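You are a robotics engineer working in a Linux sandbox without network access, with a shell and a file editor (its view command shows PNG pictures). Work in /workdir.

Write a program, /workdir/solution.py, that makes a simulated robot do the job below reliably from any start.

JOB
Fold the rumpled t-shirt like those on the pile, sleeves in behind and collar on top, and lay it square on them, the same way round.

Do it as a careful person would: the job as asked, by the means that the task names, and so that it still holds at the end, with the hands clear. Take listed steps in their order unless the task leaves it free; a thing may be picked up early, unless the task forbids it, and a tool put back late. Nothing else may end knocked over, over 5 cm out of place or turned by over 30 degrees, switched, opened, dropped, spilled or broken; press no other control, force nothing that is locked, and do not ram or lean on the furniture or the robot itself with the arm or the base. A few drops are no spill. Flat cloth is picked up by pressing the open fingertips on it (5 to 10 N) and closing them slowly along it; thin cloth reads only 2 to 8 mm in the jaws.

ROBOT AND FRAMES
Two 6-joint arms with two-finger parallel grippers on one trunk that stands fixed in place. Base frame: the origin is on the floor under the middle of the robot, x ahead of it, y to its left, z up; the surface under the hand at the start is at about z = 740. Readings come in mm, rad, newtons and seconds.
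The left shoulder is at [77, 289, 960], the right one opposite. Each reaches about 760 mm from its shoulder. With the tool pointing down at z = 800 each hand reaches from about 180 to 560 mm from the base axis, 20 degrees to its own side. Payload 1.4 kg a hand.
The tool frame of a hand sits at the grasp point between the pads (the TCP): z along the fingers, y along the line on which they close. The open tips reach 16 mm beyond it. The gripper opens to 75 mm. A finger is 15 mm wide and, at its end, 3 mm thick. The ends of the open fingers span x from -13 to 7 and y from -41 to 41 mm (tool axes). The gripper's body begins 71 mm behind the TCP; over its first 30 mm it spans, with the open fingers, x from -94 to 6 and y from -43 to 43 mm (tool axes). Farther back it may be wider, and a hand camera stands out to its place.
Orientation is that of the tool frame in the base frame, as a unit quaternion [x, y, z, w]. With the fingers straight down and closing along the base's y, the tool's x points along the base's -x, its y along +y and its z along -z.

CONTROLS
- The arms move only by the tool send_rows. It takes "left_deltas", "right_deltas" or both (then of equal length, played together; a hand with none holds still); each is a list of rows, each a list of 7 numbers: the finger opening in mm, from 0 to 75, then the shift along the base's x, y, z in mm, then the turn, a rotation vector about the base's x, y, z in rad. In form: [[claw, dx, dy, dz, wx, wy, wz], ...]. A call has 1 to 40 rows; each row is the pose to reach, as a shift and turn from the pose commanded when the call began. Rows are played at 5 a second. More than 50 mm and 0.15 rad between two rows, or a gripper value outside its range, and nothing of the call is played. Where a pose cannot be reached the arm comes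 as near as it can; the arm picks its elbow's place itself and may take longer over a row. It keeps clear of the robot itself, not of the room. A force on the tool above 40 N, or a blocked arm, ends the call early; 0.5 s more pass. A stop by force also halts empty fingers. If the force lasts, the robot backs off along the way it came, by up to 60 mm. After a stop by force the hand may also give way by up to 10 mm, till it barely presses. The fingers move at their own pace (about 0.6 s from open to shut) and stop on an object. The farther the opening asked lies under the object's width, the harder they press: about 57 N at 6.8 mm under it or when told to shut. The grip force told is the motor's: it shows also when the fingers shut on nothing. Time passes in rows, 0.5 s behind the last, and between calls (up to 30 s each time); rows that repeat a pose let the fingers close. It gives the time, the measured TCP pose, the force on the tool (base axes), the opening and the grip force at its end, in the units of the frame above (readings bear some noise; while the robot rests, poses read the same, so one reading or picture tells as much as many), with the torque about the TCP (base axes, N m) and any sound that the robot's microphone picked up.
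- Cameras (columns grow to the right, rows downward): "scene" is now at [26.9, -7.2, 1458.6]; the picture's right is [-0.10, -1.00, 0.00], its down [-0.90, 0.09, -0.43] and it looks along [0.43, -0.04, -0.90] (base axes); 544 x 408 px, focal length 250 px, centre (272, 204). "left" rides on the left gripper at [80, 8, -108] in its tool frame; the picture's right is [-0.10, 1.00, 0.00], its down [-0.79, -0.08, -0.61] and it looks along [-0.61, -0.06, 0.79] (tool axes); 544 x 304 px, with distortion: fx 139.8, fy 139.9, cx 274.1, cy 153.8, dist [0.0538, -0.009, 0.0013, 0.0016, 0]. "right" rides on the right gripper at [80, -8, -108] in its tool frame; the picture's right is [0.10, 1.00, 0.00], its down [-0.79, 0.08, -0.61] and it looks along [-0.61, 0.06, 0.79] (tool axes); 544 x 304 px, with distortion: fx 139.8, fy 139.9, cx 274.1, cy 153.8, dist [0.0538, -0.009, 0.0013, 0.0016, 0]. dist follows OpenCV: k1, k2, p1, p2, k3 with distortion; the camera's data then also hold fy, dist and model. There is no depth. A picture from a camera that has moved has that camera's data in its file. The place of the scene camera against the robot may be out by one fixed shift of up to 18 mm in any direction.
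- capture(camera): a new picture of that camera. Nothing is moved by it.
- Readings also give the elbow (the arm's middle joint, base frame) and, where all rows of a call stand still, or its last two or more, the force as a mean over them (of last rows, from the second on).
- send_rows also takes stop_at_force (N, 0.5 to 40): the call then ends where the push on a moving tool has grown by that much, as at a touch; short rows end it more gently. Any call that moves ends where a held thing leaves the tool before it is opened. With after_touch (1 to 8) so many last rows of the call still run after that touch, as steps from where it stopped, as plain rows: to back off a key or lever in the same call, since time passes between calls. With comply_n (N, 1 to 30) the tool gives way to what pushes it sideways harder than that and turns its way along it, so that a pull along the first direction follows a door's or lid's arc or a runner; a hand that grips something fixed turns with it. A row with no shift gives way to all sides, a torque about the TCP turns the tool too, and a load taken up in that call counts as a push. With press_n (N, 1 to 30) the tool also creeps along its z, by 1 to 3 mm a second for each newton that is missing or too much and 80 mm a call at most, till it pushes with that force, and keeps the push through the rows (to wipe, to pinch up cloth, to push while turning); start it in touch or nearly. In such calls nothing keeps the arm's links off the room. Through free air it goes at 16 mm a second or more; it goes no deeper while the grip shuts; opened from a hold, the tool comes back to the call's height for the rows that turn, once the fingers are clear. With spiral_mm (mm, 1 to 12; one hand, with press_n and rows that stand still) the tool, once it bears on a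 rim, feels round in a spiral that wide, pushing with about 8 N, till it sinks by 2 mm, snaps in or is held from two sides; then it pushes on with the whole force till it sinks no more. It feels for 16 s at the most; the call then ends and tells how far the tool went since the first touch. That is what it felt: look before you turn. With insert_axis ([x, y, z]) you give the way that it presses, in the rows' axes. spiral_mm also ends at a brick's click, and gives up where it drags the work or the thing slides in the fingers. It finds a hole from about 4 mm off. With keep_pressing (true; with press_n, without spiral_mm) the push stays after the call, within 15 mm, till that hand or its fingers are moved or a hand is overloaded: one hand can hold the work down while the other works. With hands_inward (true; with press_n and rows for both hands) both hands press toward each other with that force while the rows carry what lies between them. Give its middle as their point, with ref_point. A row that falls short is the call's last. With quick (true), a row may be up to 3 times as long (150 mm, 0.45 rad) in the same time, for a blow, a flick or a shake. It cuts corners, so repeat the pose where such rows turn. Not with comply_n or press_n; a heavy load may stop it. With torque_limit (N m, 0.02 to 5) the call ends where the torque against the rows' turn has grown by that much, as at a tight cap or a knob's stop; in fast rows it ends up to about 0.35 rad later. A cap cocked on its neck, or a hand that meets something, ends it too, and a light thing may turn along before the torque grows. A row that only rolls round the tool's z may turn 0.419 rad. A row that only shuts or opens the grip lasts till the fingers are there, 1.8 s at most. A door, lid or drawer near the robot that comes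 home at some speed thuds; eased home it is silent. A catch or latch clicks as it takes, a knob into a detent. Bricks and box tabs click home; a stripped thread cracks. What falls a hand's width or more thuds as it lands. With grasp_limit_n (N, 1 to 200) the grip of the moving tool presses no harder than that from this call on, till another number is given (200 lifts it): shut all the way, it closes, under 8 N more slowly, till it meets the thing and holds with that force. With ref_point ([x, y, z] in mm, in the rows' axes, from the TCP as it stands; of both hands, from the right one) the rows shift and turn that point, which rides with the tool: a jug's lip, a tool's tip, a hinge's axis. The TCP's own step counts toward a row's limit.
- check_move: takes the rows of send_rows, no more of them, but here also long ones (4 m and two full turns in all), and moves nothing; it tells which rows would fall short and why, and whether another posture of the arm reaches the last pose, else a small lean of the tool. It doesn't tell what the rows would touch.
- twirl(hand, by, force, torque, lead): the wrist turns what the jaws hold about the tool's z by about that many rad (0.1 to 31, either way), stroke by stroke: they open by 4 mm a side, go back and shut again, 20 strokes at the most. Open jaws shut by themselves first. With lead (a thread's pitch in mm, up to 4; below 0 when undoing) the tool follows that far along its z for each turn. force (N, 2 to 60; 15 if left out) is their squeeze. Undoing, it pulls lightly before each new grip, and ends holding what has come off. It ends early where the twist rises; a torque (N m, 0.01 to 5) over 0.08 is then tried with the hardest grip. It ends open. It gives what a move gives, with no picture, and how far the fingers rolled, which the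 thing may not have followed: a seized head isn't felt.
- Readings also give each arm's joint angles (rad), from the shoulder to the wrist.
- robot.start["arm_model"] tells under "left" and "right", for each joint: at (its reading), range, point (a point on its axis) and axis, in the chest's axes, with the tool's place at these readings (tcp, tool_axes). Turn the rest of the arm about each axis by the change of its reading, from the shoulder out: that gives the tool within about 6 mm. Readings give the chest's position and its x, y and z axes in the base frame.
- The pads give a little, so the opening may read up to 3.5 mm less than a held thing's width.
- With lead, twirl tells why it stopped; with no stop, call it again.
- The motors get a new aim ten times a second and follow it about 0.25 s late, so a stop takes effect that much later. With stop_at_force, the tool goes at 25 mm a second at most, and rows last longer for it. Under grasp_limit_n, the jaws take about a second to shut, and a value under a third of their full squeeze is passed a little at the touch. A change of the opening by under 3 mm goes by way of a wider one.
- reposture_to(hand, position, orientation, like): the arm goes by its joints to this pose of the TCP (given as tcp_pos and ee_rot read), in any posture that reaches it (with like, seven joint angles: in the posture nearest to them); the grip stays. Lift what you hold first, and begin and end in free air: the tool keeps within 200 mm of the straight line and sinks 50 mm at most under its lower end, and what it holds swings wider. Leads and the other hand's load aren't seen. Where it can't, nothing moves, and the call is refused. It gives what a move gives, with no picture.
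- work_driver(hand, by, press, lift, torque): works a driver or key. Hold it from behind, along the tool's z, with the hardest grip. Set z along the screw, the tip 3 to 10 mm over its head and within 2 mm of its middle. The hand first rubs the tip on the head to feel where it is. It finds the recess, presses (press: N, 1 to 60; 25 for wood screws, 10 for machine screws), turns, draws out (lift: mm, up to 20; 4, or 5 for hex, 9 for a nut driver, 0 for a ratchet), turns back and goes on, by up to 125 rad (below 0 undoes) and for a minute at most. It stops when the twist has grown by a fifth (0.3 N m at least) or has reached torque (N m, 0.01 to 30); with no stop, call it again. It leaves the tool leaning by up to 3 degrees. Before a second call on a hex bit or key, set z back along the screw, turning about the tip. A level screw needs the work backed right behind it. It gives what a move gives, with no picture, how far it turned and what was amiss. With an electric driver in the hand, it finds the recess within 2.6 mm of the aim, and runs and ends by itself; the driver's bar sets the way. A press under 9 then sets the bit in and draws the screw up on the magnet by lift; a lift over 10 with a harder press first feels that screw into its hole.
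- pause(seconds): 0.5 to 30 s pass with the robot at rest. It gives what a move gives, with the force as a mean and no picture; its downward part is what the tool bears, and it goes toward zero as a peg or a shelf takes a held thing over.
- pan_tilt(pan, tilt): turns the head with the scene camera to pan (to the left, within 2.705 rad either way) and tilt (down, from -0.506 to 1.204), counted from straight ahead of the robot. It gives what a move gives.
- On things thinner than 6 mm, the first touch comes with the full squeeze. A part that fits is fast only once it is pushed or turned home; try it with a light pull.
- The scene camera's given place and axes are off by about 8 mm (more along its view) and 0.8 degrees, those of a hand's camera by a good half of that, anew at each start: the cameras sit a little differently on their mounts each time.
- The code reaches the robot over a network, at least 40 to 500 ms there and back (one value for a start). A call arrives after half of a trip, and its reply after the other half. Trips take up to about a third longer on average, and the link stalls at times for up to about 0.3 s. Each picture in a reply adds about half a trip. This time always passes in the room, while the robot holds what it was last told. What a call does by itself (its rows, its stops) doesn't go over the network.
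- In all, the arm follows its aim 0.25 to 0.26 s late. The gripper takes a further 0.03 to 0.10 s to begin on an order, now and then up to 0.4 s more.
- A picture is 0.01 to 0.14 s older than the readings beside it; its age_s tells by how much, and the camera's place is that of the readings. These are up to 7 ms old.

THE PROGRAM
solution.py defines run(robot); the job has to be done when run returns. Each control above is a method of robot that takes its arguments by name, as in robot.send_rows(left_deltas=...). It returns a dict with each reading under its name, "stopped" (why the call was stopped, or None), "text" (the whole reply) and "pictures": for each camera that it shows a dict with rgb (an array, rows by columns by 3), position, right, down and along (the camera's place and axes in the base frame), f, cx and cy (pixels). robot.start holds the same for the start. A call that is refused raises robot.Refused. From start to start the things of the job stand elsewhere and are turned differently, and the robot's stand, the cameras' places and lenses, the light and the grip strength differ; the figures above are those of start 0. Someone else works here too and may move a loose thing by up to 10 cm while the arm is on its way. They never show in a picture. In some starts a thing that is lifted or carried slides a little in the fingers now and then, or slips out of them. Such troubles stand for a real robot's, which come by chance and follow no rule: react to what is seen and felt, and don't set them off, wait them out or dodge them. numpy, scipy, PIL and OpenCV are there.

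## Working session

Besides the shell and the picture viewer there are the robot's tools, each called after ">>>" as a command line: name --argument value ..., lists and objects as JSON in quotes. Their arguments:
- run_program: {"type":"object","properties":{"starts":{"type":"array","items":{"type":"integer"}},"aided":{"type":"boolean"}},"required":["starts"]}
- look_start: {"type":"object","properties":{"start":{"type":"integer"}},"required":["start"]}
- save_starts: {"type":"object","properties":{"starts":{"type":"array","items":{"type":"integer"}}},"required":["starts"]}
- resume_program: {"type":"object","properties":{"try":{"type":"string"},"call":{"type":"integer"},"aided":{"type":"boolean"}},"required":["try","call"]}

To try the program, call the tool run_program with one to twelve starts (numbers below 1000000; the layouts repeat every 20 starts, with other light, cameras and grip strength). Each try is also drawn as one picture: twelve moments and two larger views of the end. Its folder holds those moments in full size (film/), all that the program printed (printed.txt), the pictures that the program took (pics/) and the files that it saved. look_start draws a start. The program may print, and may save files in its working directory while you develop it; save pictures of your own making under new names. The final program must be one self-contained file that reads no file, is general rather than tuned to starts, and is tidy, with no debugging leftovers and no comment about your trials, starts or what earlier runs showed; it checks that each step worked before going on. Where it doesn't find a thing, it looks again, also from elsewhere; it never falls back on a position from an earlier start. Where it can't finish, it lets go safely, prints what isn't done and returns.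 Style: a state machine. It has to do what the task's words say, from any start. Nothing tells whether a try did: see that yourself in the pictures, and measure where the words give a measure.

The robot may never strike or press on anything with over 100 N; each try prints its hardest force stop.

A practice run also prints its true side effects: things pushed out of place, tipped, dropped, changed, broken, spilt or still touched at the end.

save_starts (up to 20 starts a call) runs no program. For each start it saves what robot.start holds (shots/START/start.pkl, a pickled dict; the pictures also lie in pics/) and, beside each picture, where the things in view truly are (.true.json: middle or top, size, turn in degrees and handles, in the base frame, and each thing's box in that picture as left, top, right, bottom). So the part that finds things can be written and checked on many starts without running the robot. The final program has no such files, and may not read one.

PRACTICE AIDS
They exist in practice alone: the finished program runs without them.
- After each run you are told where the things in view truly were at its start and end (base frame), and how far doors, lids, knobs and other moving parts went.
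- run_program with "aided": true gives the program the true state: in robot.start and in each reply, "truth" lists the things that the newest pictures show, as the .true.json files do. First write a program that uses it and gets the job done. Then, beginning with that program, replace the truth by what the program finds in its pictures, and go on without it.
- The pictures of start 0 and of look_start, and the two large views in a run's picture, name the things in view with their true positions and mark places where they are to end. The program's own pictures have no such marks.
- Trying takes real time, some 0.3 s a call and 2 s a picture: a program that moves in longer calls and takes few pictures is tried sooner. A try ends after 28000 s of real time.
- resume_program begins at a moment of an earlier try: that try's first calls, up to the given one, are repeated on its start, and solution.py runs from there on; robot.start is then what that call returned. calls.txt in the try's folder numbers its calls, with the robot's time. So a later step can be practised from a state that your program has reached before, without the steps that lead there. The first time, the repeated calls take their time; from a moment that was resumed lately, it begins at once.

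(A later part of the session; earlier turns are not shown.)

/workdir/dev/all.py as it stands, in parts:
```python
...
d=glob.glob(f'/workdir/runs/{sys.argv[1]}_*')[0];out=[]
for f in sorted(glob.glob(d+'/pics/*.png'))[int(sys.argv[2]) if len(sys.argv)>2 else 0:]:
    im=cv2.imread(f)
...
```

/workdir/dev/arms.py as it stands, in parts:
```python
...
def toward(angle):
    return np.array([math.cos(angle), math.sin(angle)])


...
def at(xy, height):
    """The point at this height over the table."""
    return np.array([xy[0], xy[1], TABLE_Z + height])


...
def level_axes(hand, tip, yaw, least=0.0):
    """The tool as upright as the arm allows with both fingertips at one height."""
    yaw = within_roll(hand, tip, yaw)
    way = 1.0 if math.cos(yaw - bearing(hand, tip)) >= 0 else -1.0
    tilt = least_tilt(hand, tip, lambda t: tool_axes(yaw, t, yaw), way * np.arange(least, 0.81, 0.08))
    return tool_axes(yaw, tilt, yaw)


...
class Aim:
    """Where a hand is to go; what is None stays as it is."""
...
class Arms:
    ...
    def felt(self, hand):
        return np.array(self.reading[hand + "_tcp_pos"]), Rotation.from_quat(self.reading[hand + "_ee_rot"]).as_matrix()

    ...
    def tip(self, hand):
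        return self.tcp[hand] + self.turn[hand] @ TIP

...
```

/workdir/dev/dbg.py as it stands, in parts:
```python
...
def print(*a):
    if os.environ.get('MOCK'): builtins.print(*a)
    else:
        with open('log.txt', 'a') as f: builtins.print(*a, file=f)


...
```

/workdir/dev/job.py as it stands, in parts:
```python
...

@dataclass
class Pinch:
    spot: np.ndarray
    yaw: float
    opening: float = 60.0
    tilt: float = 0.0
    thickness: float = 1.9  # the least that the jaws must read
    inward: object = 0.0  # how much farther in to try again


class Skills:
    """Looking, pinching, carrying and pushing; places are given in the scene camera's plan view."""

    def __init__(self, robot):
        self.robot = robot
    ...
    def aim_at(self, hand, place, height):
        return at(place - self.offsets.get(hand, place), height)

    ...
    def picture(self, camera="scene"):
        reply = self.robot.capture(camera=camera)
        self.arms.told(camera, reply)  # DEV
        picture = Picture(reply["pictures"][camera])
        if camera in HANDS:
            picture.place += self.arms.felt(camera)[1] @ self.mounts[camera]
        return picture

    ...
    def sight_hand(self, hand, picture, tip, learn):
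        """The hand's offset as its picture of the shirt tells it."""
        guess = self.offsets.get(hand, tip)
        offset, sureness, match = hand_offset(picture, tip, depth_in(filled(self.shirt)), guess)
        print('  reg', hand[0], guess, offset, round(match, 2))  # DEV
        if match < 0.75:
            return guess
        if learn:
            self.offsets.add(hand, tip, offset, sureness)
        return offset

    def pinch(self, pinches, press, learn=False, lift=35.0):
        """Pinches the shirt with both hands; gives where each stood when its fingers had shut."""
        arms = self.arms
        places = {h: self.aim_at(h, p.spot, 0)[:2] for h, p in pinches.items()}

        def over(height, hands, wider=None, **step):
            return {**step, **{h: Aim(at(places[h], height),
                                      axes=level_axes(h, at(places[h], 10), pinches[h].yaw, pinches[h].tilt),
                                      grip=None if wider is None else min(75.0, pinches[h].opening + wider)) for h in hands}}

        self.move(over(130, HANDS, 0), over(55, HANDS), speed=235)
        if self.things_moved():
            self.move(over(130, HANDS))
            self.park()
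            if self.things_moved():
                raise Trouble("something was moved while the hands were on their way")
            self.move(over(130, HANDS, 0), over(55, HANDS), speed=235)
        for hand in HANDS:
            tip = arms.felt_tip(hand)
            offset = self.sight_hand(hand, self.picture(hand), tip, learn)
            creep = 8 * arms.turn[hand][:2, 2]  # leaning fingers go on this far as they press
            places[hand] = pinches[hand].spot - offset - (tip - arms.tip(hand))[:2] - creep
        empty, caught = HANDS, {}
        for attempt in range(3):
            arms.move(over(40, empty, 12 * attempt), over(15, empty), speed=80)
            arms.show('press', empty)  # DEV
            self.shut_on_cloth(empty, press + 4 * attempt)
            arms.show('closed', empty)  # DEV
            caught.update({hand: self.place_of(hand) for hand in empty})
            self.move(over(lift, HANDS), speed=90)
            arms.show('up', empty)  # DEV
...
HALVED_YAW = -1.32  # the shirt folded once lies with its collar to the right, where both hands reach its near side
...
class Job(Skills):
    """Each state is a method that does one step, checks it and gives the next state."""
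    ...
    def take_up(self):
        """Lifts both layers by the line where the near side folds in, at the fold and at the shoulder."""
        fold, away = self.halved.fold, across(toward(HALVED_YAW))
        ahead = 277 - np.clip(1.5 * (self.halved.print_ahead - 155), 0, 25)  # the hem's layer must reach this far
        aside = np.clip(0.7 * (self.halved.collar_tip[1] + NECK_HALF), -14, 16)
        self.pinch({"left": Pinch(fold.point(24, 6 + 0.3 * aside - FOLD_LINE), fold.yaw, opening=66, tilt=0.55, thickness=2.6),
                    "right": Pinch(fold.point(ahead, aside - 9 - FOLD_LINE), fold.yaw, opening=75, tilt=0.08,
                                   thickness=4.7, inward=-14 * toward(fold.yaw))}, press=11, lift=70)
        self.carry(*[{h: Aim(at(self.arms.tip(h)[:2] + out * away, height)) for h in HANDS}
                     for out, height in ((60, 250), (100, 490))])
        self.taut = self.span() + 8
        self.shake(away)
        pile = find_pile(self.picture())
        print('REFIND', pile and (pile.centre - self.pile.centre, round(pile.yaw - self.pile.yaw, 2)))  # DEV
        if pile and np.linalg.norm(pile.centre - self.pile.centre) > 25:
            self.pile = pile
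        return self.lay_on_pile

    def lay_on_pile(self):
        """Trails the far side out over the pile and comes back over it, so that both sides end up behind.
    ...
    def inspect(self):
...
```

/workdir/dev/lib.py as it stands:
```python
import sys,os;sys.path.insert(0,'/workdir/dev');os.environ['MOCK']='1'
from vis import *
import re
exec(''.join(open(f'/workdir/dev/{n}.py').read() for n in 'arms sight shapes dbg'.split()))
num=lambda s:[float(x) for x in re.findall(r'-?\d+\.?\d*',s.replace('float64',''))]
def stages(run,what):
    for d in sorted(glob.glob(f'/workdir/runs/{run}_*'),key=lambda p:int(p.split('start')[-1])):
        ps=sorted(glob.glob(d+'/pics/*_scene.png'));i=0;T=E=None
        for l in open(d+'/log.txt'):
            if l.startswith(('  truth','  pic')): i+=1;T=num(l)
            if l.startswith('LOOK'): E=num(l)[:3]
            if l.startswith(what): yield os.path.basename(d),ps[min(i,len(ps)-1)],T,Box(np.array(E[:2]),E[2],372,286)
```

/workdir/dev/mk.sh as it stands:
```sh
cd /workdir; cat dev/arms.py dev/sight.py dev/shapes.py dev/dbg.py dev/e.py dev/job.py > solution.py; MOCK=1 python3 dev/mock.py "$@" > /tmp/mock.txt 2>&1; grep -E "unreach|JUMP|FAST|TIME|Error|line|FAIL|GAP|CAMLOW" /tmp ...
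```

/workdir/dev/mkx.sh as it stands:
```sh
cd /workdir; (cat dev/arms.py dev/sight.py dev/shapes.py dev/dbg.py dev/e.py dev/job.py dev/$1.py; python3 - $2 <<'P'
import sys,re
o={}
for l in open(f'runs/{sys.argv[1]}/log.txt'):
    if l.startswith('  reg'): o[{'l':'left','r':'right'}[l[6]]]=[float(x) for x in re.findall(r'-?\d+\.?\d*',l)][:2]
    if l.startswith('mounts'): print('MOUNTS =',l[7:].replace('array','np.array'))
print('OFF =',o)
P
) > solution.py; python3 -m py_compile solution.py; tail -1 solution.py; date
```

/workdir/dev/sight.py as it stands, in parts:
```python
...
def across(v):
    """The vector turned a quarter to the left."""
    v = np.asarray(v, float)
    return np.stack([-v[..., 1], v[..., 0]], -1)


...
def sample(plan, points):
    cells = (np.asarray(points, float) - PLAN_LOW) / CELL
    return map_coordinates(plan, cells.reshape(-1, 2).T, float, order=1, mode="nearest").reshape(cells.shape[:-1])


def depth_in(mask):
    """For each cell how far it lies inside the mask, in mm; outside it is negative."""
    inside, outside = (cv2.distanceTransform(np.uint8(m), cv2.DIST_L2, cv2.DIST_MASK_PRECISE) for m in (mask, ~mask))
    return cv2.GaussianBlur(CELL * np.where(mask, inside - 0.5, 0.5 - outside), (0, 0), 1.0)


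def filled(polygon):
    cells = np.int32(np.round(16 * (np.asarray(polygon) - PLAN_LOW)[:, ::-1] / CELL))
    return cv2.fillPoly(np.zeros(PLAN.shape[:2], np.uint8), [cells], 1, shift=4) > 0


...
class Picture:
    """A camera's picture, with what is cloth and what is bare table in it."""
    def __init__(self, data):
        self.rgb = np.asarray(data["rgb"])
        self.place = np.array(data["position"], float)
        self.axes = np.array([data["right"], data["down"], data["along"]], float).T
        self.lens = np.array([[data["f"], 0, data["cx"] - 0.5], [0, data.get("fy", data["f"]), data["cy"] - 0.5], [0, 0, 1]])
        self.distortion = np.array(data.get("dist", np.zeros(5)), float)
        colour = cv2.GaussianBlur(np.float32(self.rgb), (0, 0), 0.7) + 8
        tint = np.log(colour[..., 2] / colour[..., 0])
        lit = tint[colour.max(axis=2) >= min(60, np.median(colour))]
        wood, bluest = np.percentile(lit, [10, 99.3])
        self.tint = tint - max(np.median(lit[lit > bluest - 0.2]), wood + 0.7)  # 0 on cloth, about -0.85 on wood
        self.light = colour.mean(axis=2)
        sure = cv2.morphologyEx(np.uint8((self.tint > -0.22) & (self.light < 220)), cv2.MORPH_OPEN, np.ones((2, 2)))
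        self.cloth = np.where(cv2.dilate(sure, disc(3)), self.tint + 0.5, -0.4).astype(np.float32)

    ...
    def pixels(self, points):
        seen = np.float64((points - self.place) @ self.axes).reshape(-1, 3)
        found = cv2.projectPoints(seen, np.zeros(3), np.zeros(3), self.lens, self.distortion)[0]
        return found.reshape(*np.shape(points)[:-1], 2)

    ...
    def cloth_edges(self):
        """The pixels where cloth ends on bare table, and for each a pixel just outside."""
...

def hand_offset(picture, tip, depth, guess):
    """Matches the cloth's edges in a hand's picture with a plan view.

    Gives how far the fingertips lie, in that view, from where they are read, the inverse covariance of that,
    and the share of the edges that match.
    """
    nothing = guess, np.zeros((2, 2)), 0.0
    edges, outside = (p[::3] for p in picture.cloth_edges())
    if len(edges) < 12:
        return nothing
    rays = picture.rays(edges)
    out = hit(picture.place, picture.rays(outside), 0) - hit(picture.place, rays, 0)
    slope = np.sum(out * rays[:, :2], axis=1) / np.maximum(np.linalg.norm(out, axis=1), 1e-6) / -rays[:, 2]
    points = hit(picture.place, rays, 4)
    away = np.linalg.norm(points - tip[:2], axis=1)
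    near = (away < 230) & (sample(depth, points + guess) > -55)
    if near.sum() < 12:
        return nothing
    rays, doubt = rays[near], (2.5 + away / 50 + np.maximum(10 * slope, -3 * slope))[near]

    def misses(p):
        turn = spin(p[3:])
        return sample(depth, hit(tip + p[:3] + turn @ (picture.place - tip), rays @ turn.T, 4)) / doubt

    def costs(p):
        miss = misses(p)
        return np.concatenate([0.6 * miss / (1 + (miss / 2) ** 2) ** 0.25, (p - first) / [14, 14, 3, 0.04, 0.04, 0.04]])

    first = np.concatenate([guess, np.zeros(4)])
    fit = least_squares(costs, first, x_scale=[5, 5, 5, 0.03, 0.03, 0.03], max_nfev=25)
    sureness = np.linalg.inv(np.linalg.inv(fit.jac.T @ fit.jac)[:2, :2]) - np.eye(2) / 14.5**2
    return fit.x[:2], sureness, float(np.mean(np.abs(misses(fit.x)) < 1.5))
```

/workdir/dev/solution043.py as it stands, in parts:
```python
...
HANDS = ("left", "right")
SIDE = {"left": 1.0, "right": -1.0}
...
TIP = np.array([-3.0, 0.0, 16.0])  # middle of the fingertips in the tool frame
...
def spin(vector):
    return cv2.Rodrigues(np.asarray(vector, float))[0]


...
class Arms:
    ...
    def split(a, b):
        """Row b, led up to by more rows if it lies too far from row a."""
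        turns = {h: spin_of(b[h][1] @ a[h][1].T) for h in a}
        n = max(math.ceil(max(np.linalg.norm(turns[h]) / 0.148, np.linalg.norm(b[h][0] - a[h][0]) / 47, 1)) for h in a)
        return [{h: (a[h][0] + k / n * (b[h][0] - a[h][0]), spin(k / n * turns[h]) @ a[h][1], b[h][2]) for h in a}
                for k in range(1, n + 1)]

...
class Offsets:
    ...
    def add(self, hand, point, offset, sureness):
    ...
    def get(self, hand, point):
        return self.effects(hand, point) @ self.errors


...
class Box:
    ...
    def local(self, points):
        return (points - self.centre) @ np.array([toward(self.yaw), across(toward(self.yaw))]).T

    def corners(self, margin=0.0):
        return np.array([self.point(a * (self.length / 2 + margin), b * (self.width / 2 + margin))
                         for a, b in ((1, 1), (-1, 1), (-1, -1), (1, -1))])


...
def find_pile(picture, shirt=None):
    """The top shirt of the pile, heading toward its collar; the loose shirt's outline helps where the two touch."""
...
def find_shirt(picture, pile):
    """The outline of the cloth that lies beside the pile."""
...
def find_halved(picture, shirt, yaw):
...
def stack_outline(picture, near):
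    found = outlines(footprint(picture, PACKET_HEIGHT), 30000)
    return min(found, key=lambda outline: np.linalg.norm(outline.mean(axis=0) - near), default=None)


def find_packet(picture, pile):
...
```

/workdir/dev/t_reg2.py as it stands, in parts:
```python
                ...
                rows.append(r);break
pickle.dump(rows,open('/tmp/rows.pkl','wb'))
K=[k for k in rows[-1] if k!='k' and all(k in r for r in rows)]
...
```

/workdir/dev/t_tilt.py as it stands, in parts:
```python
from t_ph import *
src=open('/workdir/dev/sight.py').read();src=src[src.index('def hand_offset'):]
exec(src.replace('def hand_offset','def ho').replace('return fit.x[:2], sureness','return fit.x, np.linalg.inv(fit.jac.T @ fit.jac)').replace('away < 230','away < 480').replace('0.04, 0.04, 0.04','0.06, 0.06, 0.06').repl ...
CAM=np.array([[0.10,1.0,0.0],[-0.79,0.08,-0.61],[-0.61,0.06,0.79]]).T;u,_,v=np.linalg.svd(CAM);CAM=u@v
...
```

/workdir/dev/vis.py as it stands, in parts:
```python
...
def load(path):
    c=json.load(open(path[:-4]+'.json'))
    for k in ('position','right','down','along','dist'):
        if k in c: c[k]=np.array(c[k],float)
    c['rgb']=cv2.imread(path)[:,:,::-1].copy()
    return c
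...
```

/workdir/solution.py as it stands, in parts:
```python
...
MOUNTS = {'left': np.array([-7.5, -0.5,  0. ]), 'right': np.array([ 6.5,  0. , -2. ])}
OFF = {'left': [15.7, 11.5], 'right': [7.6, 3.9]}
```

View /workdir/view/rp.png

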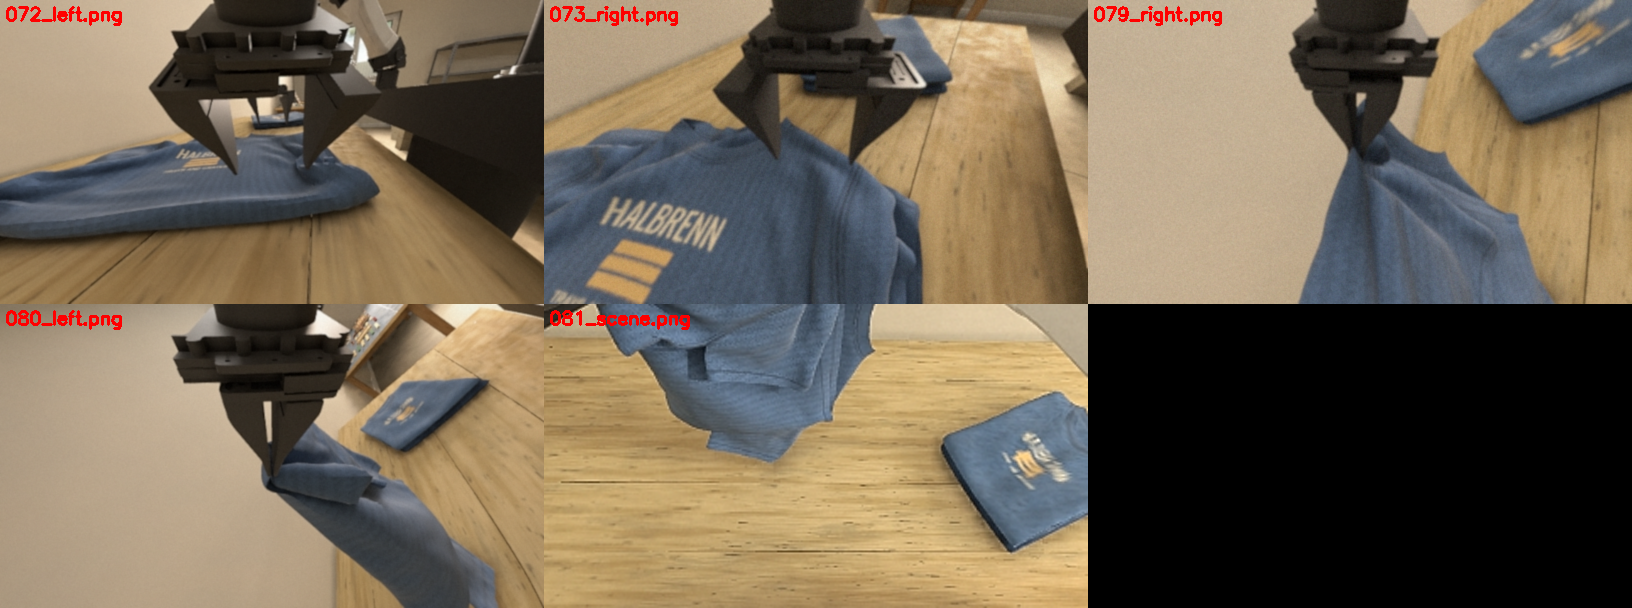

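```bash
cd /workdir/dev; cat > t_tilt2.py <<'EOF'
from lib import *
src=open('/workdir/dev/sight.py').read();src=src[src.index('def hand_offset'):]
def make(name,far,pr,dz=3):
    exec(src.replace('def hand_offset','def '+name).replace('return fit.x[:2], sureness','return fit.x, np.linalg.inv(fit.jac.T @ fit.jac)').replace('away < 230',f'away < {far}').replace('0.04, 0.04, 0.04',pr).replace('14, 14, 3,',f'14, 14, {dz},').replace('(sample(depth, points + guess) > -55)','(np.abs(sample(depth, points + guess)) < 55)'),globals())
make('hA',230,'0.04,0.04,0.04');make('hB',480,'0.05,0.05,0.04',4)
rows={}
for run in sys.argv[1:]:
  for d in sorted(glob.glob(f'/workdir/runs/{run}_*'),key=lambda p:int(p.split('start')[-1])):
    fs=sorted(glob.glob(d+'/pics/*.png'));names=[os.path.basename(f)[4:-4] for f in fs]
    idx=[i for i in range(len(fs)-2) if names[i:i+3]==['scene','left','right']]
    L=open(d+'/log.txt').readlines();M=num([l for l in L if l.startswith('mounts')][0]);M={'left':M[:3],'right':M[3:]}
    mv=[j for j,l in enumerate(L) if l.startswith('  moved')]
    good=[]
    for i in idx:
        p=load(fs[i+2])
        CAM=np.array([[0.10,1.0,0.0],[-0.79,0.08,-0.61],[-0.61,0.06,0.79]]).T;u,_,v=np.linalg.svd(CAM);CAM=u@v
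        ax=np.array([p['right'],p['down'],p['along']]).T@CAM.T;t=p['position']-ax@[80,-8,-108]+ax@TIP
        if t[2]<800: good.append(i)
    if len(good)!=3 or len(mv)!=3: print('skip',d,len(good),len(mv));continue
    for n,(i,j) in enumerate(zip(good,mv)):
        sc=[f for f in fs[:i] if 'scene' in f][-1];view=Picture(load(sc));shirt=find_shirt(view,find_pile(view));D=depth_in(filled(shirt))
        for a,h in enumerate(HANDS):
            s=SIDE[h];CAM=np.array([[-0.10*s,1.0,0.0],[-0.79,-0.08*s,-0.61],[-0.61,-0.06*s,0.79]]).T;u,_,v=np.linalg.svd(CAM);CAM=u@v
            pic=Picture(load(fs[i+1+a]));axes=pic.axes@CAM.T;tip=pic.place-axes@[80,8*s,-108]+axes@TIP;pic.place+=axes@M[h]
            r=num([l for l in L[j:] if l.startswith('  reg '+h[0])][0]);up=num([l for l in L[j:] if l.startswith('up '+h[0])][0])[9]
            g=np.array(r[:2]);old=np.array(r[2:4]);A=hA(pic,tip,D,g);B=hB(pic,tip,D,g)
            if len(B[0])<6 or len(A[0])<6: continue
            x=axes[:,0];roll=lambda F:np.degrees((spin(F[0][3:])@axes)[2,1]);sd=lambda F:np.degrees(np.sqrt(x@F[1][3:,3:]@x))
            rows.setdefault((n,h),[]).append([int(d[-3:]),up,r[4],A[2],B[2],*(old-g),*(A[0][:2]-g),*(B[0][:2]-g),roll(A),sd(A),roll(B),sd(B)])
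import pickle;pickle.dump(rows,open('/tmp/rows.pkl','wb'))
np.set_printoptions(precision=2)
for k,R in rows.items():
    R=np.array(R);print(k,len(R));print('  mean',R[:,1:].mean(0));print('  sd  ',R[:,1:].std(0));print('  min ',R[:,1:].min(0),'corr',np.corrcoef(R[:,1],R[:,-2])[0,1].round(2),np.corrcoef(R[:,1],R[:,-4])[0,1].round(2))
for h in HANDS:
    R=np.array(rows[2,h]);np.set_printoptions(precision=1);print(R[np.argsort(R[:,-2])])
EOF
python3 t_tilt2.py 036 037 041 042
```

```text
skip /workdir/runs/036_start112 1 1
skip /workdir/runs/036_start113 4 4
skip /workdir/runs/036_start117 1 1
skip /workdir/runs/036_start118 1 1
skip /workdir/runs/036_start119 4 4
skip /workdir/runs/036_start120 1 1
skip /workdir/runs/036_start121 1 1
(0, 'left') 41
  mean [ 2.64  1.    1.    1.   -2.44 -0.84 -2.47 -0.85 -1.92 -1.35 -0.01  2.2   0.71  1.65]
  sd   [ 0.7   0.    0.    0.01  9.96 13.71 10.02 13.71  9.35 13.84  0.58  0.04  0.83  0.52]
  min  [  0.     1.     1.     0.96 -24.3  -30.2  -24.28 -29.93 -21.86 -31.73  -1.34   2.06  -1.24   1.05] corr -0.31 -0.1
(0, 'right') 41
  mean [ 3.44  1.    1.    1.    3.82 -2.96  3.88 -2.97  4.03 -2.69 -0.05  2.19 -0.32  1.12]
  sd   [ 0.35  0.    0.    0.   10.82  5.9  10.85  5.92 10.14  6.14  0.37  0.08  0.87  0.13]
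  min  [  2.8    1.     0.99   0.99 -22.1  -17.9  -22.2  -17.97 -19.77 -18.09  -0.65   1.97  -2.94   0.98] corr -0.08 0.0
(1, 'left') 38
  mean [ 3.66  0.99  1.    1.   -0.75  3.18 -1.2   3.09  0.24  2.63  0.81  2.19  1.4   1.43]
  sd   [0.72 0.02 0.   0.01 4.48 2.66 4.02 2.54 3.79 2.98 0.59 0.12 1.4  0.53]
  min  [  2.7    0.9    1.     0.95 -10.9   -5.2  -10.95  -4.85  -7.82  -7.42  -0.66   1.85  -1.27   0.7 ] corr -0.22 0.05
(1, 'right') 41
  mean [ 3.29  1.    1.    1.    0.08 -3.    0.07 -3.04 -0.24 -2.4  -1.14  2.26 -1.76  1.51]
  sd   [0.69 0.   0.   0.   5.34 3.33 5.3  3.34 5.54 3.6  0.45 0.01 0.9  0.76]
  min  [  1.9    0.98   1.     1.   -10.4  -10.6  -10.39 -10.75  -9.37 -11.45  -2.06   2.24  -3.26   0.76] corr 0.05 0.11
(2, 'left') 34
  mean [4.45 0.9  0.99 0.99 6.44 3.61 6.29 1.52 6.54 0.2  1.64 2.09 1.25 1.92]
  sd   [1.29 0.11 0.02 0.01 3.95 8.74 3.69 4.06 3.76 4.01 1.23 0.06 1.38 0.41]
  min  [  0.     0.59   0.94   0.95  -0.3   -9.2   -0.36  -7.97  -0.85 -10.42  -2.46   1.99  -2.52   1.21] corr -0.49 -0.36
(2, 'right') 41
  mean [ 6.16  0.89  1.    1.   -0.71 -0.62  3.58  0.72  5.48  1.22 -0.77  2.06 -2.64  1.22]
  sd   [1.37 0.15 0.02 0.01 8.   6.81 4.93 4.6  5.6  4.27 0.82 0.09 1.44 0.22]
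  min  [  2.6    0.56   0.87   0.91 -22.6  -15.3   -6.3   -7.52  -7.27  -7.41  -2.35   1.79  -5.27   0.87] corr 0.41 0.33
[[116.    3.9   1.    1.    1.   -0.1   4.6   0.3   4.8   1.    4.4  -2.5   2.1  -2.5   2.2]
 [159.    6.7   0.6   1.    1.    7.3  19.7   6.2   2.2   8.9   0.7   0.6   2.1  -1.1   1.6]
 [142.    4.4   1.    1.    1.    7.1   2.9   7.    3.9   7.4   3.4  -0.3   2.   -0.7   2.1]
 [133.    4.9   1.    1.    1.    2.1   8.4   2.1   8.5   3.5   5.9   0.7   2.1  -0.7   1.4]
 [153.    4.9   0.7   1.    1.    2.9  12.    2.6   2.1   4.3  -1.7   0.9   2.2  -0.5   1.3]
 [151.    7.3   0.9   1.    1.    6.4  -2.5   5.8  -1.5   5.9  -2.6   0.2   2.   -0.    2.1]
 [138.    6.3   0.9   1.    1.    7.9   3.4   9.    0.4   9.3  -0.9   0.5   2.   -0.    2.2]
 [123.    6.2   0.9   1.    1.    3.4   1.8   3.4   3.4   3.5   2.8   0.3   2.1   0.3   2.3]
 [137.    4.8   1.    1.    1.    9.   -0.2   9.   -0.2  11.4   0.2   2.3   2.1   0.5   1.8]
 [131.    4.7   0.8   1.    1.    1.3   2.    0.6   3.    0.7   2.6   0.4   2.2   0.5   2.5]
 [144.    4.2   0.9   1.    1.   11.2  -4.3   9.7  -2.5  10.6  -4.4   1.8   2.1   0.7   1.8]
 [125.    6.4   1.    1.    1.    3.8  -0.5   5.1  -0.5   6.5  -2.9   1.7   2.    0.8   1.6]
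 [143.    4.5   1.    1.    1.   -0.3   5.7  -0.4   5.6  -0.4   5.7   0.9   2.2   0.8   2.3]
 [126.    5.5   0.6   1.    0.9  16.2  35.7  13.    9.5  13.3   2.    2.6   2.    0.9   1.7]
 [156.    4.6   0.8   1.    1.    2.8   1.    4.9   1.4   4.9   1.4   1.1   2.1   1.1   2.5]
 [146.    4.4   0.8   1.    1.    9.1   2.    7.7   2.    9.2  -2.    3.4   2.    1.3   1.4]
 [150.    3.9   0.9   1.    1.    3.6   0.2   3.5   0.3   4.    0.1   1.7   2.1   1.3   1.5]
 [157.    4.6   0.9   1.    1.   10.2  -4.5   9.   -2.6  10.3  -2.6   2.1   2.1   1.3   1.7]
 [136.    4.2   0.9   1.    1.    3.5   2.4   4.    4.4   3.7   3.9   1.2   2.2   1.4   2.5]
 [130.    2.9   0.9   1.    1.    7.5   1.9   6.    2.8   7.1   0.7   2.5   2.    1.5   1.6]
 [147.    3.1   0.8   1.    1.    2.3  -9.1   2.1  -7.9   0.2  -9.    2.    2.2   1.7   1.3]
 [114.    3.4   0.9   1.    1.    6.8  -9.2   6.3  -8.    8.2 -10.4   3.6   2.1   1.9   1.2]
 [129.    3.1   1.    1.    1.    8.2  -1.4   8.   -1.1   7.2  -1.9   1.3   2.1   2.    2.1]
 [115.    4.9   1.    1.    1.   -0.2   2.7  -0.2   2.1  -0.8   1.9   1.9   2.1   2.1   2.3]
 [158.    3.7   1.    1.    1.   12.3   2.6  12.1   2.7  11.3   1.5   2.1   2.1   2.2   2.3]
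 [128.    3.8   0.9   1.    1.    8.3  -0.1   6.7   1.1   6.1   0.7   1.9   2.1   2.2   2.3]
 [154.    4.8   0.6   1.    1.    6.4  26.    6.9  -1.    7.5  -4.8   2.5   2.1   2.4   1.3]
 [141.    4.3   0.8   1.    1.    9.4   6.8   9.1   5.9   8.3   5.8   2.2   2.1   2.5   2.2]
 [122.    3.6   0.9   1.    1.   10.8   3.6  12.8   7.   12.2   5.7   2.3   2.1   2.6   2.4]
 [149.    3.2   0.9   0.9   1.   13.1   7.1  13.1   6.8  12.3   5.7   2.3   2.1   2.8   2.5]
 [139.    4.7   0.9   1.    1.    9.    5.2   9.    5.3   8.7   3.4   3.2   2.1   2.9   1.7]
 [148.    5.1   1.    1.    1.    4.5   2.5   7.7  -2.7   6.4  -2.6   2.2   2.1   3.3   2.1]
 [135.    4.4   1.    1.    1.    5.4  -4.6   4.   -4.4   3.4  -4.9   3.4   2.    3.5   2.2]
 [155.    0.    1.    1.    1.    7.9  -1.    7.9  -1.    6.4  -0.7   3.1   2.    3.7   1.6]]
[[140.    5.7   1.    1.    1.   11.3  -6.8  11.5  -6.8  15.5  -4.   -0.5   2.1  -5.3   1.9]
 [130.    4.3   0.9   1.    1.   -3.1  -8.5   4.7   1.7   8.6   2.8  -1.8   2.   -4.9   1.6]
 [150.    4.4   0.8   1.    1.   -1.8  -9.3   6.6  -1.9   9.1  -2.   -2.4   2.   -4.8   1.6]
 [146.    5.4   0.7   1.    1.  -13.8 -13.4  -0.2  -5.6   3.2  -4.2  -1.7   2.   -4.7   1.5]
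 [156.    2.6   0.9   1.    1.    1.1  -6.3   1.9  -7.    4.3  -6.7  -1.6   1.8  -4.3   1.3]
 [136.    5.7   1.    1.    1.   -0.1  -3.2  -0.   -3.    2.2  -2.4  -1.7   2.1  -4.    1.3]
 [126.    5.2   0.8   1.    1.  -19.8 -12.3  -0.   -4.1   3.2  -3.4  -1.5   2.   -4.    1.7]
 [116.    5.1   1.    1.    1.    1.   -2.7   0.9  -2.5   4.1  -0.7  -1.3   2.1  -3.8   1.4]
 [139.    4.3   0.6   1.    1.  -12.4   1.9   1.8  -6.2   3.8  -6.1  -1.4   2.   -3.8   1.2]
 [125.    6.6   0.9   0.9   0.9  16.   -5.7  16.   -5.7  18.8  -4.7   0.4   2.   -3.7   1.3]
 [158.    5.2   0.7   1.    1.   -5.9  -6.2   6.    0.4   8.4   0.4  -0.9   2.   -3.6   1.3]
 [115.    7.2   1.    1.    1.    1.1  -1.    1.2  -1.    4.1   0.1  -0.9   2.1  -3.6   1.3]
 [141.    3.4   0.7   1.    1.    4.8 -15.3   9.9  -7.5  12.7  -7.4  -0.6   2.   -3.4   1.4]
 [114.    7.8   1.    1.    1.    5.2   0.4   5.    0.4   7.9   1.9  -1.    2.1  -3.4   1.2]
 [147.    6.    1.    1.    1.    5.8  -3.2   5.9  -3.4   9.   -2.4  -0.    2.1  -3.3   1.1]
 [135.    5.9   0.6   1.    1.  -22.6  13.4   6.    5.4   9.9   6.8  -0.5   2.1  -3.2   1.2]
 [142.    7.7   1.    1.    1.   -0.3   1.2  -0.2   1.4   1.5   1.9  -1.8   2.1  -3.2   1.1]
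 [154.    8.5   1.    1.    1.   -2.8   2.1  -2.7   2.1  -0.7   3.5  -1.2   2.1  -3.2   1.2]
 [138.    5.9   0.7   1.    1.   -7.8  -4.8   3.3  -1.7   6.   -1.3  -0.3   1.9  -3.1   1.3]
 [145.    6.1   0.7   1.    1.    5.7  -8.6  12.6  -0.8  14.9  -0.3  -0.8   1.9  -3.1   1.3]
 [122.    7.2   1.    1.    1.    2.7   0.8   2.7   0.7   4.5   0.9  -1.6   2.2  -3.1   1.1]
 [159.    4.1   0.7   1.    1.  -14.3  -7.4   1.8  -2.9   5.7  -1.6  -0.2   2.   -3.    1.6]
 [124.    7.    1.    1.    1.    1.8   3.6   1.7   3.6   2.4   4.3  -1.1   2.2  -2.6   1.1]
 [155.    8.6   1.    1.    1.    6.3   1.5   6.3   1.5  10.    4.    0.3   2.1  -2.6   1.2]
 [127.    7.7   0.8   1.    1.    2.9 -11.7   6.7  -3.   10.3  -3.2   1.5   1.9  -2.4   1.2]
 [134.    7.    1.    1.    1.   -0.3   2.7  -0.2   2.7   0.9   3.1  -1.1   2.1  -2.3   1.1]
 [148.    4.7   1.    1.    1.    4.9   4.6   4.9   4.7   6.1   4.8  -0.8   2.1  -2.1   1.2]
 [137.    6.7   1.    1.    1.    3.7   3.6   3.7   3.6   4.6   4.4  -0.8   2.1  -2.    1. ]
 [157.    6.7   1.    1.    1.   -5.3   4.   -5.2   4.1  -4.6   3.7  -1.3   2.1  -2.    1. ]
 [151.    8.    1.    1.    1.    9.9   0.1   9.9   0.1  11.2   1.1   0.2   2.1  -1.7   1.1]
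 [144.    6.5   1.    1.    1.    4.    0.8   4.1   0.8   4.9   1.2  -0.4   2.2  -1.6   1. ]
 [153.    5.3   0.6   1.    1.    1.3   4.2   8.1   6.8   8.5   7.   -0.3   1.9  -1.3   1.3]
 [128.    5.8   1.    1.    1.    0.6   7.4   0.6   7.5  -0.1   6.8  -1.8   2.1  -1.3   1. ]
 [152.    8.2   1.    1.    1.   12.5   1.1  12.6   1.1  13.6   0.7   0.1   2.1  -1.2   1.1]
 [131.    5.6   1.    1.    1.    0.    2.3   0.1   2.3   0.8   3.1   0.    2.1  -1.1   1. ]
 [129.    5.9   1.    1.    1.    1.8   7.3   1.8   7.4   2.4   5.8  -1.2   2.1  -1.1   1. ]
 [132.    6.7   0.6   1.    1.  -10.9   6.3   9.6   2.7  10.8   2.3   0.8   1.9  -1.    1.1]
 [149.    6.8   1.    1.    1.   -2.9   6.   -2.8   6.   -2.7   5.5  -1.1   2.2  -0.7   0.9]
 [143.    7.7   1.    1.    1.   -6.2  10.   -6.3  10.1  -7.3   9.6  -1.1   2.1  -0.3   1. ]
 [123.    6.8   1.    1.    1.   -1.5   4.3  -1.6   4.5  -2.    4.1  -0.4   2.2   0.5   0.9]
 [133.    6.5   1.    1.    1.   -1.6  11.4  -1.6  11.   -1.8  10.6   0.6   2.1   0.8   1. ]]
```

```bash
cd /workdir/dev; cp sight.py sight043.py; cp arms.py arms043.py; cat ed.py; python3 - <<'EOF'
import re
def sub(f,a,b):
    s=open(f).read();assert s.count(a)==1,(a,s.count(a));open(f,'w').write(s.replace(a,b))
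sub('sight.py','''def hand_offset(picture, tip, depth, guess):
    """Matches the cloth's edges in a hand's picture with a plan view.

    Gives how far the fingertips lie, in that view, from where they are read, the inverse covariance of that,
    and the share of the edges that match.
    """
    nothing = guess, np.zeros((2, 2)), 0.0
    edges, outside = (p[::3] for p in picture.cloth_edges())
    if len(edges) < 12:
        return nothing
''','''@dataclass
class Sighting:
    """How a hand truly lies, against its readings."""
    offset: np.ndarray  # of the fingertips in the plan view
    sureness: np.ndarray  # the inverse covariance of the offset
    turn: np.ndarray


def match_edges(picture, tip, depth, guess):
    """The sighting that makes the cloth's edges in a hand's picture match a plan view, if there is one."""
    edges, outside = (p[::3] for p in picture.cloth_edges())
    if len(edges) < 12:
        return None
''')
sub('sight.py','''    near = (away < 230) & (sample(depth, points + guess) > -55)
    if near.sum() < 12:
        return nothing
''','''    near = (away < 480) & (np.abs(sample(depth, points + guess)) < 55)
    if near.sum() < 12:
        return None
''')
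sub('sight.py','[14, 14, 3, 0.04, 0.04, 0.04]','[14, 14, 4, 0.055, 0.055, 0.04]')
sub('sight.py','''    return fit.x[:2], sureness, float(np.mean(np.abs(misses(fit.x)) < 1.5))
''','''    matching = np.mean(np.abs(misses(fit.x)) < 1.5)
    return Sighting(fit.x[:2], sureness, spin(fit.x[3:])) if matching >= 0.75 else None
''')
sub('job.py','''        """The hand's offset as its picture of the shirt tells it."""
        guess = self.offsets.get(hand, tip)
        offset, sureness, match = hand_offset(picture, tip, depth_in(filled(self.shirt)), guess)
        print('  reg', hand[0], guess, offset, round(match, 2))  # DEV
        if match < 0.75:
            return guess
        if learn:
            self.offsets.add(hand, tip, offset, sureness)
        return offset
''','''        """How the hand lies, as its picture of the shirt tells it, or else as earlier pictures did."""
        guess = self.offsets.get(hand, tip)
        sighting = match_edges(picture, tip, depth_in(filled(self.shirt)), guess)
        print('  reg', hand[0], guess, sighting.offset if sighting else guess, float(bool(sighting)))  # DEV
        if sighting is None:
            return Sighting(guess, np.zeros((2, 2)), np.eye(3))
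        if learn:
            self.offsets.add(hand, tip, sighting.offset, sighting.sureness)
        return sighting
''')
sub('job.py','''        places = {h: self.aim_at(h, p.spot, 0)[:2] for h, p in pinches.items()}

        def over(height, hands, wider=None, **step):
            return {**step, **{h: Aim(at(places[h], height),
                                      axes=level_axes(h, at(places[h], 10), pinches[h].yaw, pinches[h].tilt),
''','''        places = {h: self.aim_at(h, p.spot, 0)[:2] for h, p in pinches.items()}
        levelling = {h: np.eye(3) for h in HANDS}  # only fingers that press alike gather all the layers

        def over(height, hands, wider=None, **step):
            return {**step, **{h: Aim(at(places[h], height),
                                      axes=level_axes(h, at(places[h], 10), pinches[h].yaw, pinches[h].tilt) @ levelling[h],
''')
sub('job.py','''            offset = self.sight_hand(hand, self.picture(hand), tip, learn)
''','''            sighting = self.sight_hand(hand, self.picture(hand), tip, learn)
''')
sub('job.py','''            places[hand] = pinches[hand].spot - offset - (tip - arms.tip(hand))[:2] - creep
''','''            places[hand] = pinches[hand].spot - sighting.offset - (tip - arms.tip(hand))[:2] - creep
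            slant = (sighting.turn @ arms.felt(hand)[1])[2, 1]
            levelling[hand] = spin([np.clip(1.15 * slant, -0.12, 0.12), 0, 0])
            print('  slant', hand[0], round(math.degrees(slant), 1))  # DEV
''')
EOF
cat > t_170.py <<'EOF'
from lib import *
out=[]
for k in sys.argv[1:]:
    d=glob.glob(f'/workdir/runs/0[34][0-3,7]_start{k}')[-1];fs=sorted(glob.glob(d+'/pics/*scene.png'));pile=None
    for i,f in enumerate(fs):
        p=find_pile(Picture(load(f)))
        if p and abs(p.yaw+1)<0.2 and pile is None: pile=p;i0=i
    best=None
    for f in fs[i0+3:]:
        pic=Picture(load(f));pk=find_packet(pic,pile)
        if pk and pk.shift is not None and np.abs(pk.shift).max()<45: best=pic,pk
    pic,pk=best;print(k,pk)
    U,V=np.meshgrid(np.arange(260,-280,-1.),np.arange(240,-240,-1.),indexing='ij');P=np.dstack([pile.centre+U[...,None]*toward(pile.yaw)+V[...,None]*across(toward(pile.yaw)),U*0+745])
    im=cv2.remap(pic.rgb[...,::-1].copy(),np.float32(pic.pixels(P)),None,cv2.INTER_CUBIC)
    px=lambda o:np.int32(([260,240]-pile.local(o))[:,::-1])
    cv2.polylines(im,[px(stack_outline(pic,pile.centre))],True,(0,0,255));cv2.polylines(im,[px(pile.corners())],True,(0,255,0));out.append(im)
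cv2.imwrite('/workdir/view/rp.png',np.hstack(out))
EOF
python3 t_170.py 170 150 130
```

```text
def sub(f,a,b):
    s=open(f).read(); assert s.count(a)==1,(f,a,s.count(a)); open(f,'w').write(s.replace(a,b))
def between(f,a,b,new):
    s=open(f).read(); i=s.index(a); j=s.index(b,i) if b else len(s); open(f,'w').write(s[:i]+new+s[j:])
170 Packet(far=array([-143. , -103.8]), beyond=array([ 82.4, -98.7, -55. , 231.9]), collar=10, shift=array([-17.3,   1.4]), shoulder=np.float64(0.0), shear=np.float64(-30.0))
150 Packet(far=array([-4.1, -4.8]), beyond=array([-20.1,   1.2,   2.4,  10.1]), collar=-14, shift=array([ 11.9, -19.1]), shoulder=np.float64(127.69140647996247), shear=np.float64(-10.741400552503734))
130 Packet(far=array([-0.4,  0.6]), beyond=array([-11. ,   4.6,  -8.9,   1.4]), collar=6, shift=array([  9. , -16.4]), shoulder=np.float64(131.8314108349231), shear=np.float64(-28.13983474024539))
```

View /workdir/view/rp.png

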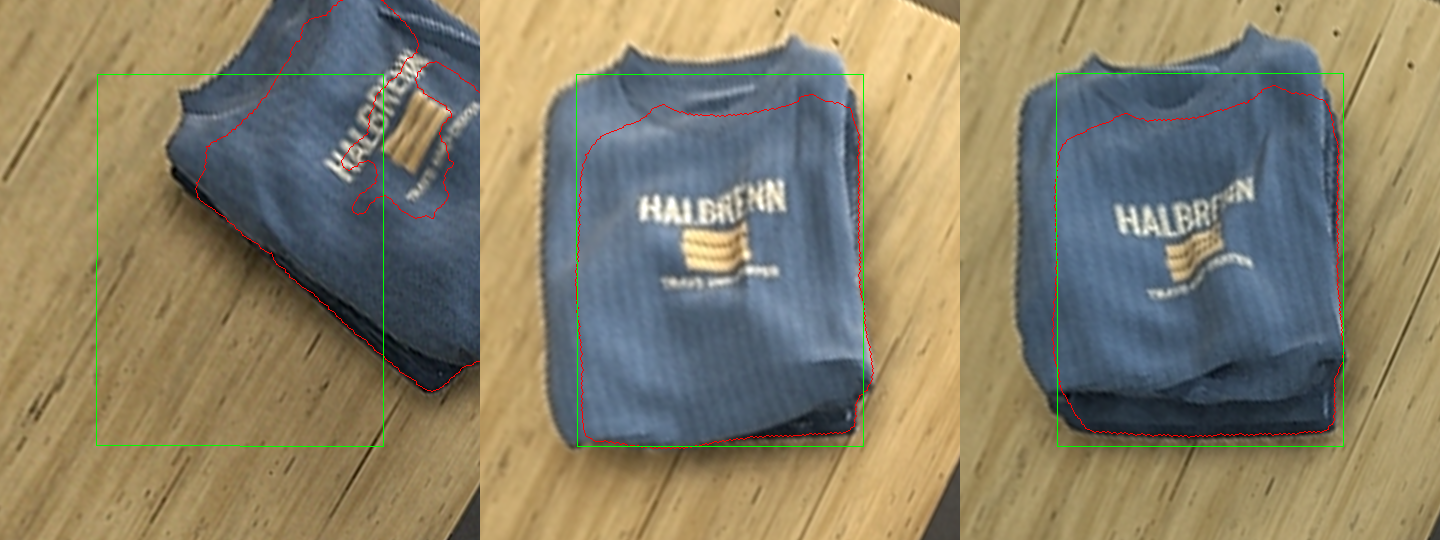

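```bash
cd /workdir; grep -h FINAL runs/04[12]_*/log.txt | sed 's/.*beyond=array(\(\[[^]]*\]\).*/\1/' | tr '\n' ' '; echo; grep -h . runs/043_*/printed.txt; cat > dev/x.py <<'EOF'


def run(robot):
    job = Job(robot)
    job.offsets.get = lambda hand, point: np.array(OFF[hand])
    job.mounts = MOUNTS
    job.view = Picture(robot.start['pictures']['scene']); job.pile = find_pile(job.view); job.shirt = find_shirt(job.view, job.pile)
    job.halved = find_halved(job.view, job.shirt, HALVED_YAW)
    try: job.take_up(); job.lay_on_pile(); job.inspect()
    except Trouble as t: print(t)
EOF
sed -i 's/aside - 9 - FOLD_LINE/aside - 6 - FOLD_LINE/' dev/job.py; sh dev/mk.sh 16; grep -E "slant|reg" /tmp/mock.txt; sh dev/mkx.sh x 042_start150
```

```text
[-18.3,   1.4,  -4.8,   0.5] [-20.1,   6.6,  -4. ,   3.7] [-19.6,   0.2,  -6.8,   3.5] [-17.2,   2.4,  -9. ,  12.8] [-33.4,   2.3, -11.7,   1.1] [-26.9,   1.7,  -7.7,   0.9] [-18.8,   1.8,  -1.5,   4.8] [-4.9,  3.6, -5.8,  4. ] [-13.1,   7.9,  -1.1,   2.7] [-8.9,  6.8, -7.7,  2.9] [-14.6,  -3.4,  -7. ,  -0.3] [-17.7,  -1.9,   4. ,   3.1] [-25.6,   4.8,   5. ,   0.9] [ 3.4,  4.8, -5.5,  2.9] [-20.1,   1.2,   2.4,  10.1] [-19.8,   8.5,  -7. ,   7.1] [-23.8,   8.6,  -4. ,   3.6] [-14.7,   7.1,  -9.2,   6.6] [-18.2,  -0.5,  -7. ,   1.6] [-11.1,  13.1,   0.1,   4.7] [-23.7,   0.1, -10.8,   0.9] [-19.9,  -2.3,  -2.7,   3.3] [-14.9,   5.9,  -7. ,   1.7] [-8.7,  7.7, -1. ,  7. ] 
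The shirt lies on the pile, its collar 2 mm off the middle and at most 10 mm over the edges in view.
The shirt lies on the pile, its collar 4 mm off the middle and at most 14 mm over the edges in view.
The shirt lies on the pile, its collar 4 mm off the middle and at most 14 mm over the edges in view.
The shirt lies on the pile, its collar 4 mm off the middle and at most 3 mm over the edges in view.
The shirt lies on the pile, its collar 4 mm off the middle and at most 9 mm over the edges in view.
The shirt lies on the pile, its collar 12 mm off the middle and at most 4 mm over the edges in view.
The shirt lies on the pile, its collar 0 mm off the middle and at most 7 mm over the edges in view.
The shirt lies on the pile, its collar 16 mm off the middle and at most 9 mm over the edges in view.
The shirt lies on the pile, its collar 4 mm off the middle and at most 8 mm over the edges in view.
The shirt lies on the pile, its collar 0 mm off the middle and at most 7 mm over the edges in view.
The shirt lies on the pile, its collar 4 mm off the middle and at most 15 mm over the edges in view.
The shirt lies on the pile, its collar 16 mm off the middle and at most 5 mm over the edges in view.
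  CAMLOW left 761 [670.   83.4 755. ]
  CAMLOW left 771 [670.   83.4 775. ]
  GAP 17 [3 1 9] [663.4 366.3 827. ] [255. 266. 827.]
  GAP 24 [4 8 9] [398.  238.7 990. ] [468.1  20.9 990. ]
  JUMP left [ 398.   238.7 1190. ] [ 10.8 -19.8  22.3  -2.5  10.    4.1]
  JUMP left [ 436.8  248.6 1255. ] [ -5.8  14.2 -25.1  10.8  -5.3  -2.2]
  JUMP left [ 436.8  248.6 1190. ] [  0.   -7.5  21.8 -14.4   0.    0. ]
  JUMP right [ 468.1   20.9 1230. ] [  4.1 -23.3  31.2  -8.    3.8   1.5]
  JUMP right [ 555.3   43.3 1230. ] [ -4.1  23.3 -31.2   8.   -3.8  -1.5]
  JUMP right [ 468.1   20.9 1190. ] [  4.1 -26.2  44.  -17.8   3.8   1.5]
  JUMP right [ 506.8   30.9 1255. ] [ -2.   15.7 -35.   19.3  -1.9  -0.8]
  JUMP right [ 506.8   30.9 1190. ] [  0.   -7.2  25.4 -18.2   0.    0. ]
  CAMLOW left 766 [ 337.2 -341.   805. ]
  CAMLOW left 759 [ 348.3 -345.1  805. ]
  CAMLOW left 753 [ 358.2 -347.   805. ]
  CAMLOW left 747 [ 361.8 -352.7  805. ]
  CAMLOW left 782 [ 294.4 -361.4 1289. ]
  CAMLOW left 739 [ 365.4 -358.4  805. ]
  CAMLOW left 739 [ 330.4 -377.7  870. ]
TIME 174.70000000000002
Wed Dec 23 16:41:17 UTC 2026
  reg l [0. 0.] [-6.8 31.7] 1.0
  slant l 0.8
  reg r [-5.5 25.9] [-7.  -3.8] 1.0
  slant r -0.2
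  reg l [-5.7 21.7] [-5.7 21.7] 0.0
  reg r [-5.5  4.3] [-5.5  4.3] 0.0
  reg l [-6.1 21.7] [-6.1 21.7] 0.0
  slant l -0.0
  reg r [-6.2  4.9] [-6.2  4.9] 0.0
  slant r -0.0
  reg l [-5.9 21.8] [-5.9 21.8] 0.0
  slant l 0.0
  reg r [-4.3  7.8] [-4.3  7.8] 0.0
  slant r -0.0
OFF = {'left': [15.7, 11.5], 'right': [7.6, 3.9]}
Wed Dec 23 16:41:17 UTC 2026
```

>>> resume_program --try "042_start150" --call 51 --aided true

```text
start 150: the program ran to its end; ended at 177 s after 25 calls; force stops 0; side effects: shirt pile was pushed out of place; picture: runs/046_start150/film.png
truly, at the start (base frame, mm): blue t-shirt middle [377.0, 112.0, 753.0], its own corners (two of the hem, then the upper outer ends) [[596.0, 245.0, 742.0], [569.0, -192.0, 742.0], [218.0, 16.0, 741.0], [270.0, 23.0, 751.0]], the middle of its top edge [253.0, 269.0, 747.0], 45% lying open; folded blue t-shirt middle [419.0, -412.0, 769.0], turned -96.0 degrees; folded blue t-shirt middle [423.0, -425.0, 749.0], turned -99.0 degrees
truly, at the end (base frame, mm): blue t-shirt middle [482.0, -317.0, 791.0], its own corners (two of the hem, then the upper outer ends) [[596.0, -399.0, 783.0], [538.0, -403.0, 787.0], [573.0, -336.0, 792.0], [456.0, -373.0, 780.0]], the middle of its top edge [570.0, -484.0, 782.0], 29% lying open; folded blue t-shirt middle [492.0, -347.0, 769.0], turned -155.0 degrees; folded blue t-shirt middle [482.0, -349.0, 749.0], turned -154.0 degrees
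```

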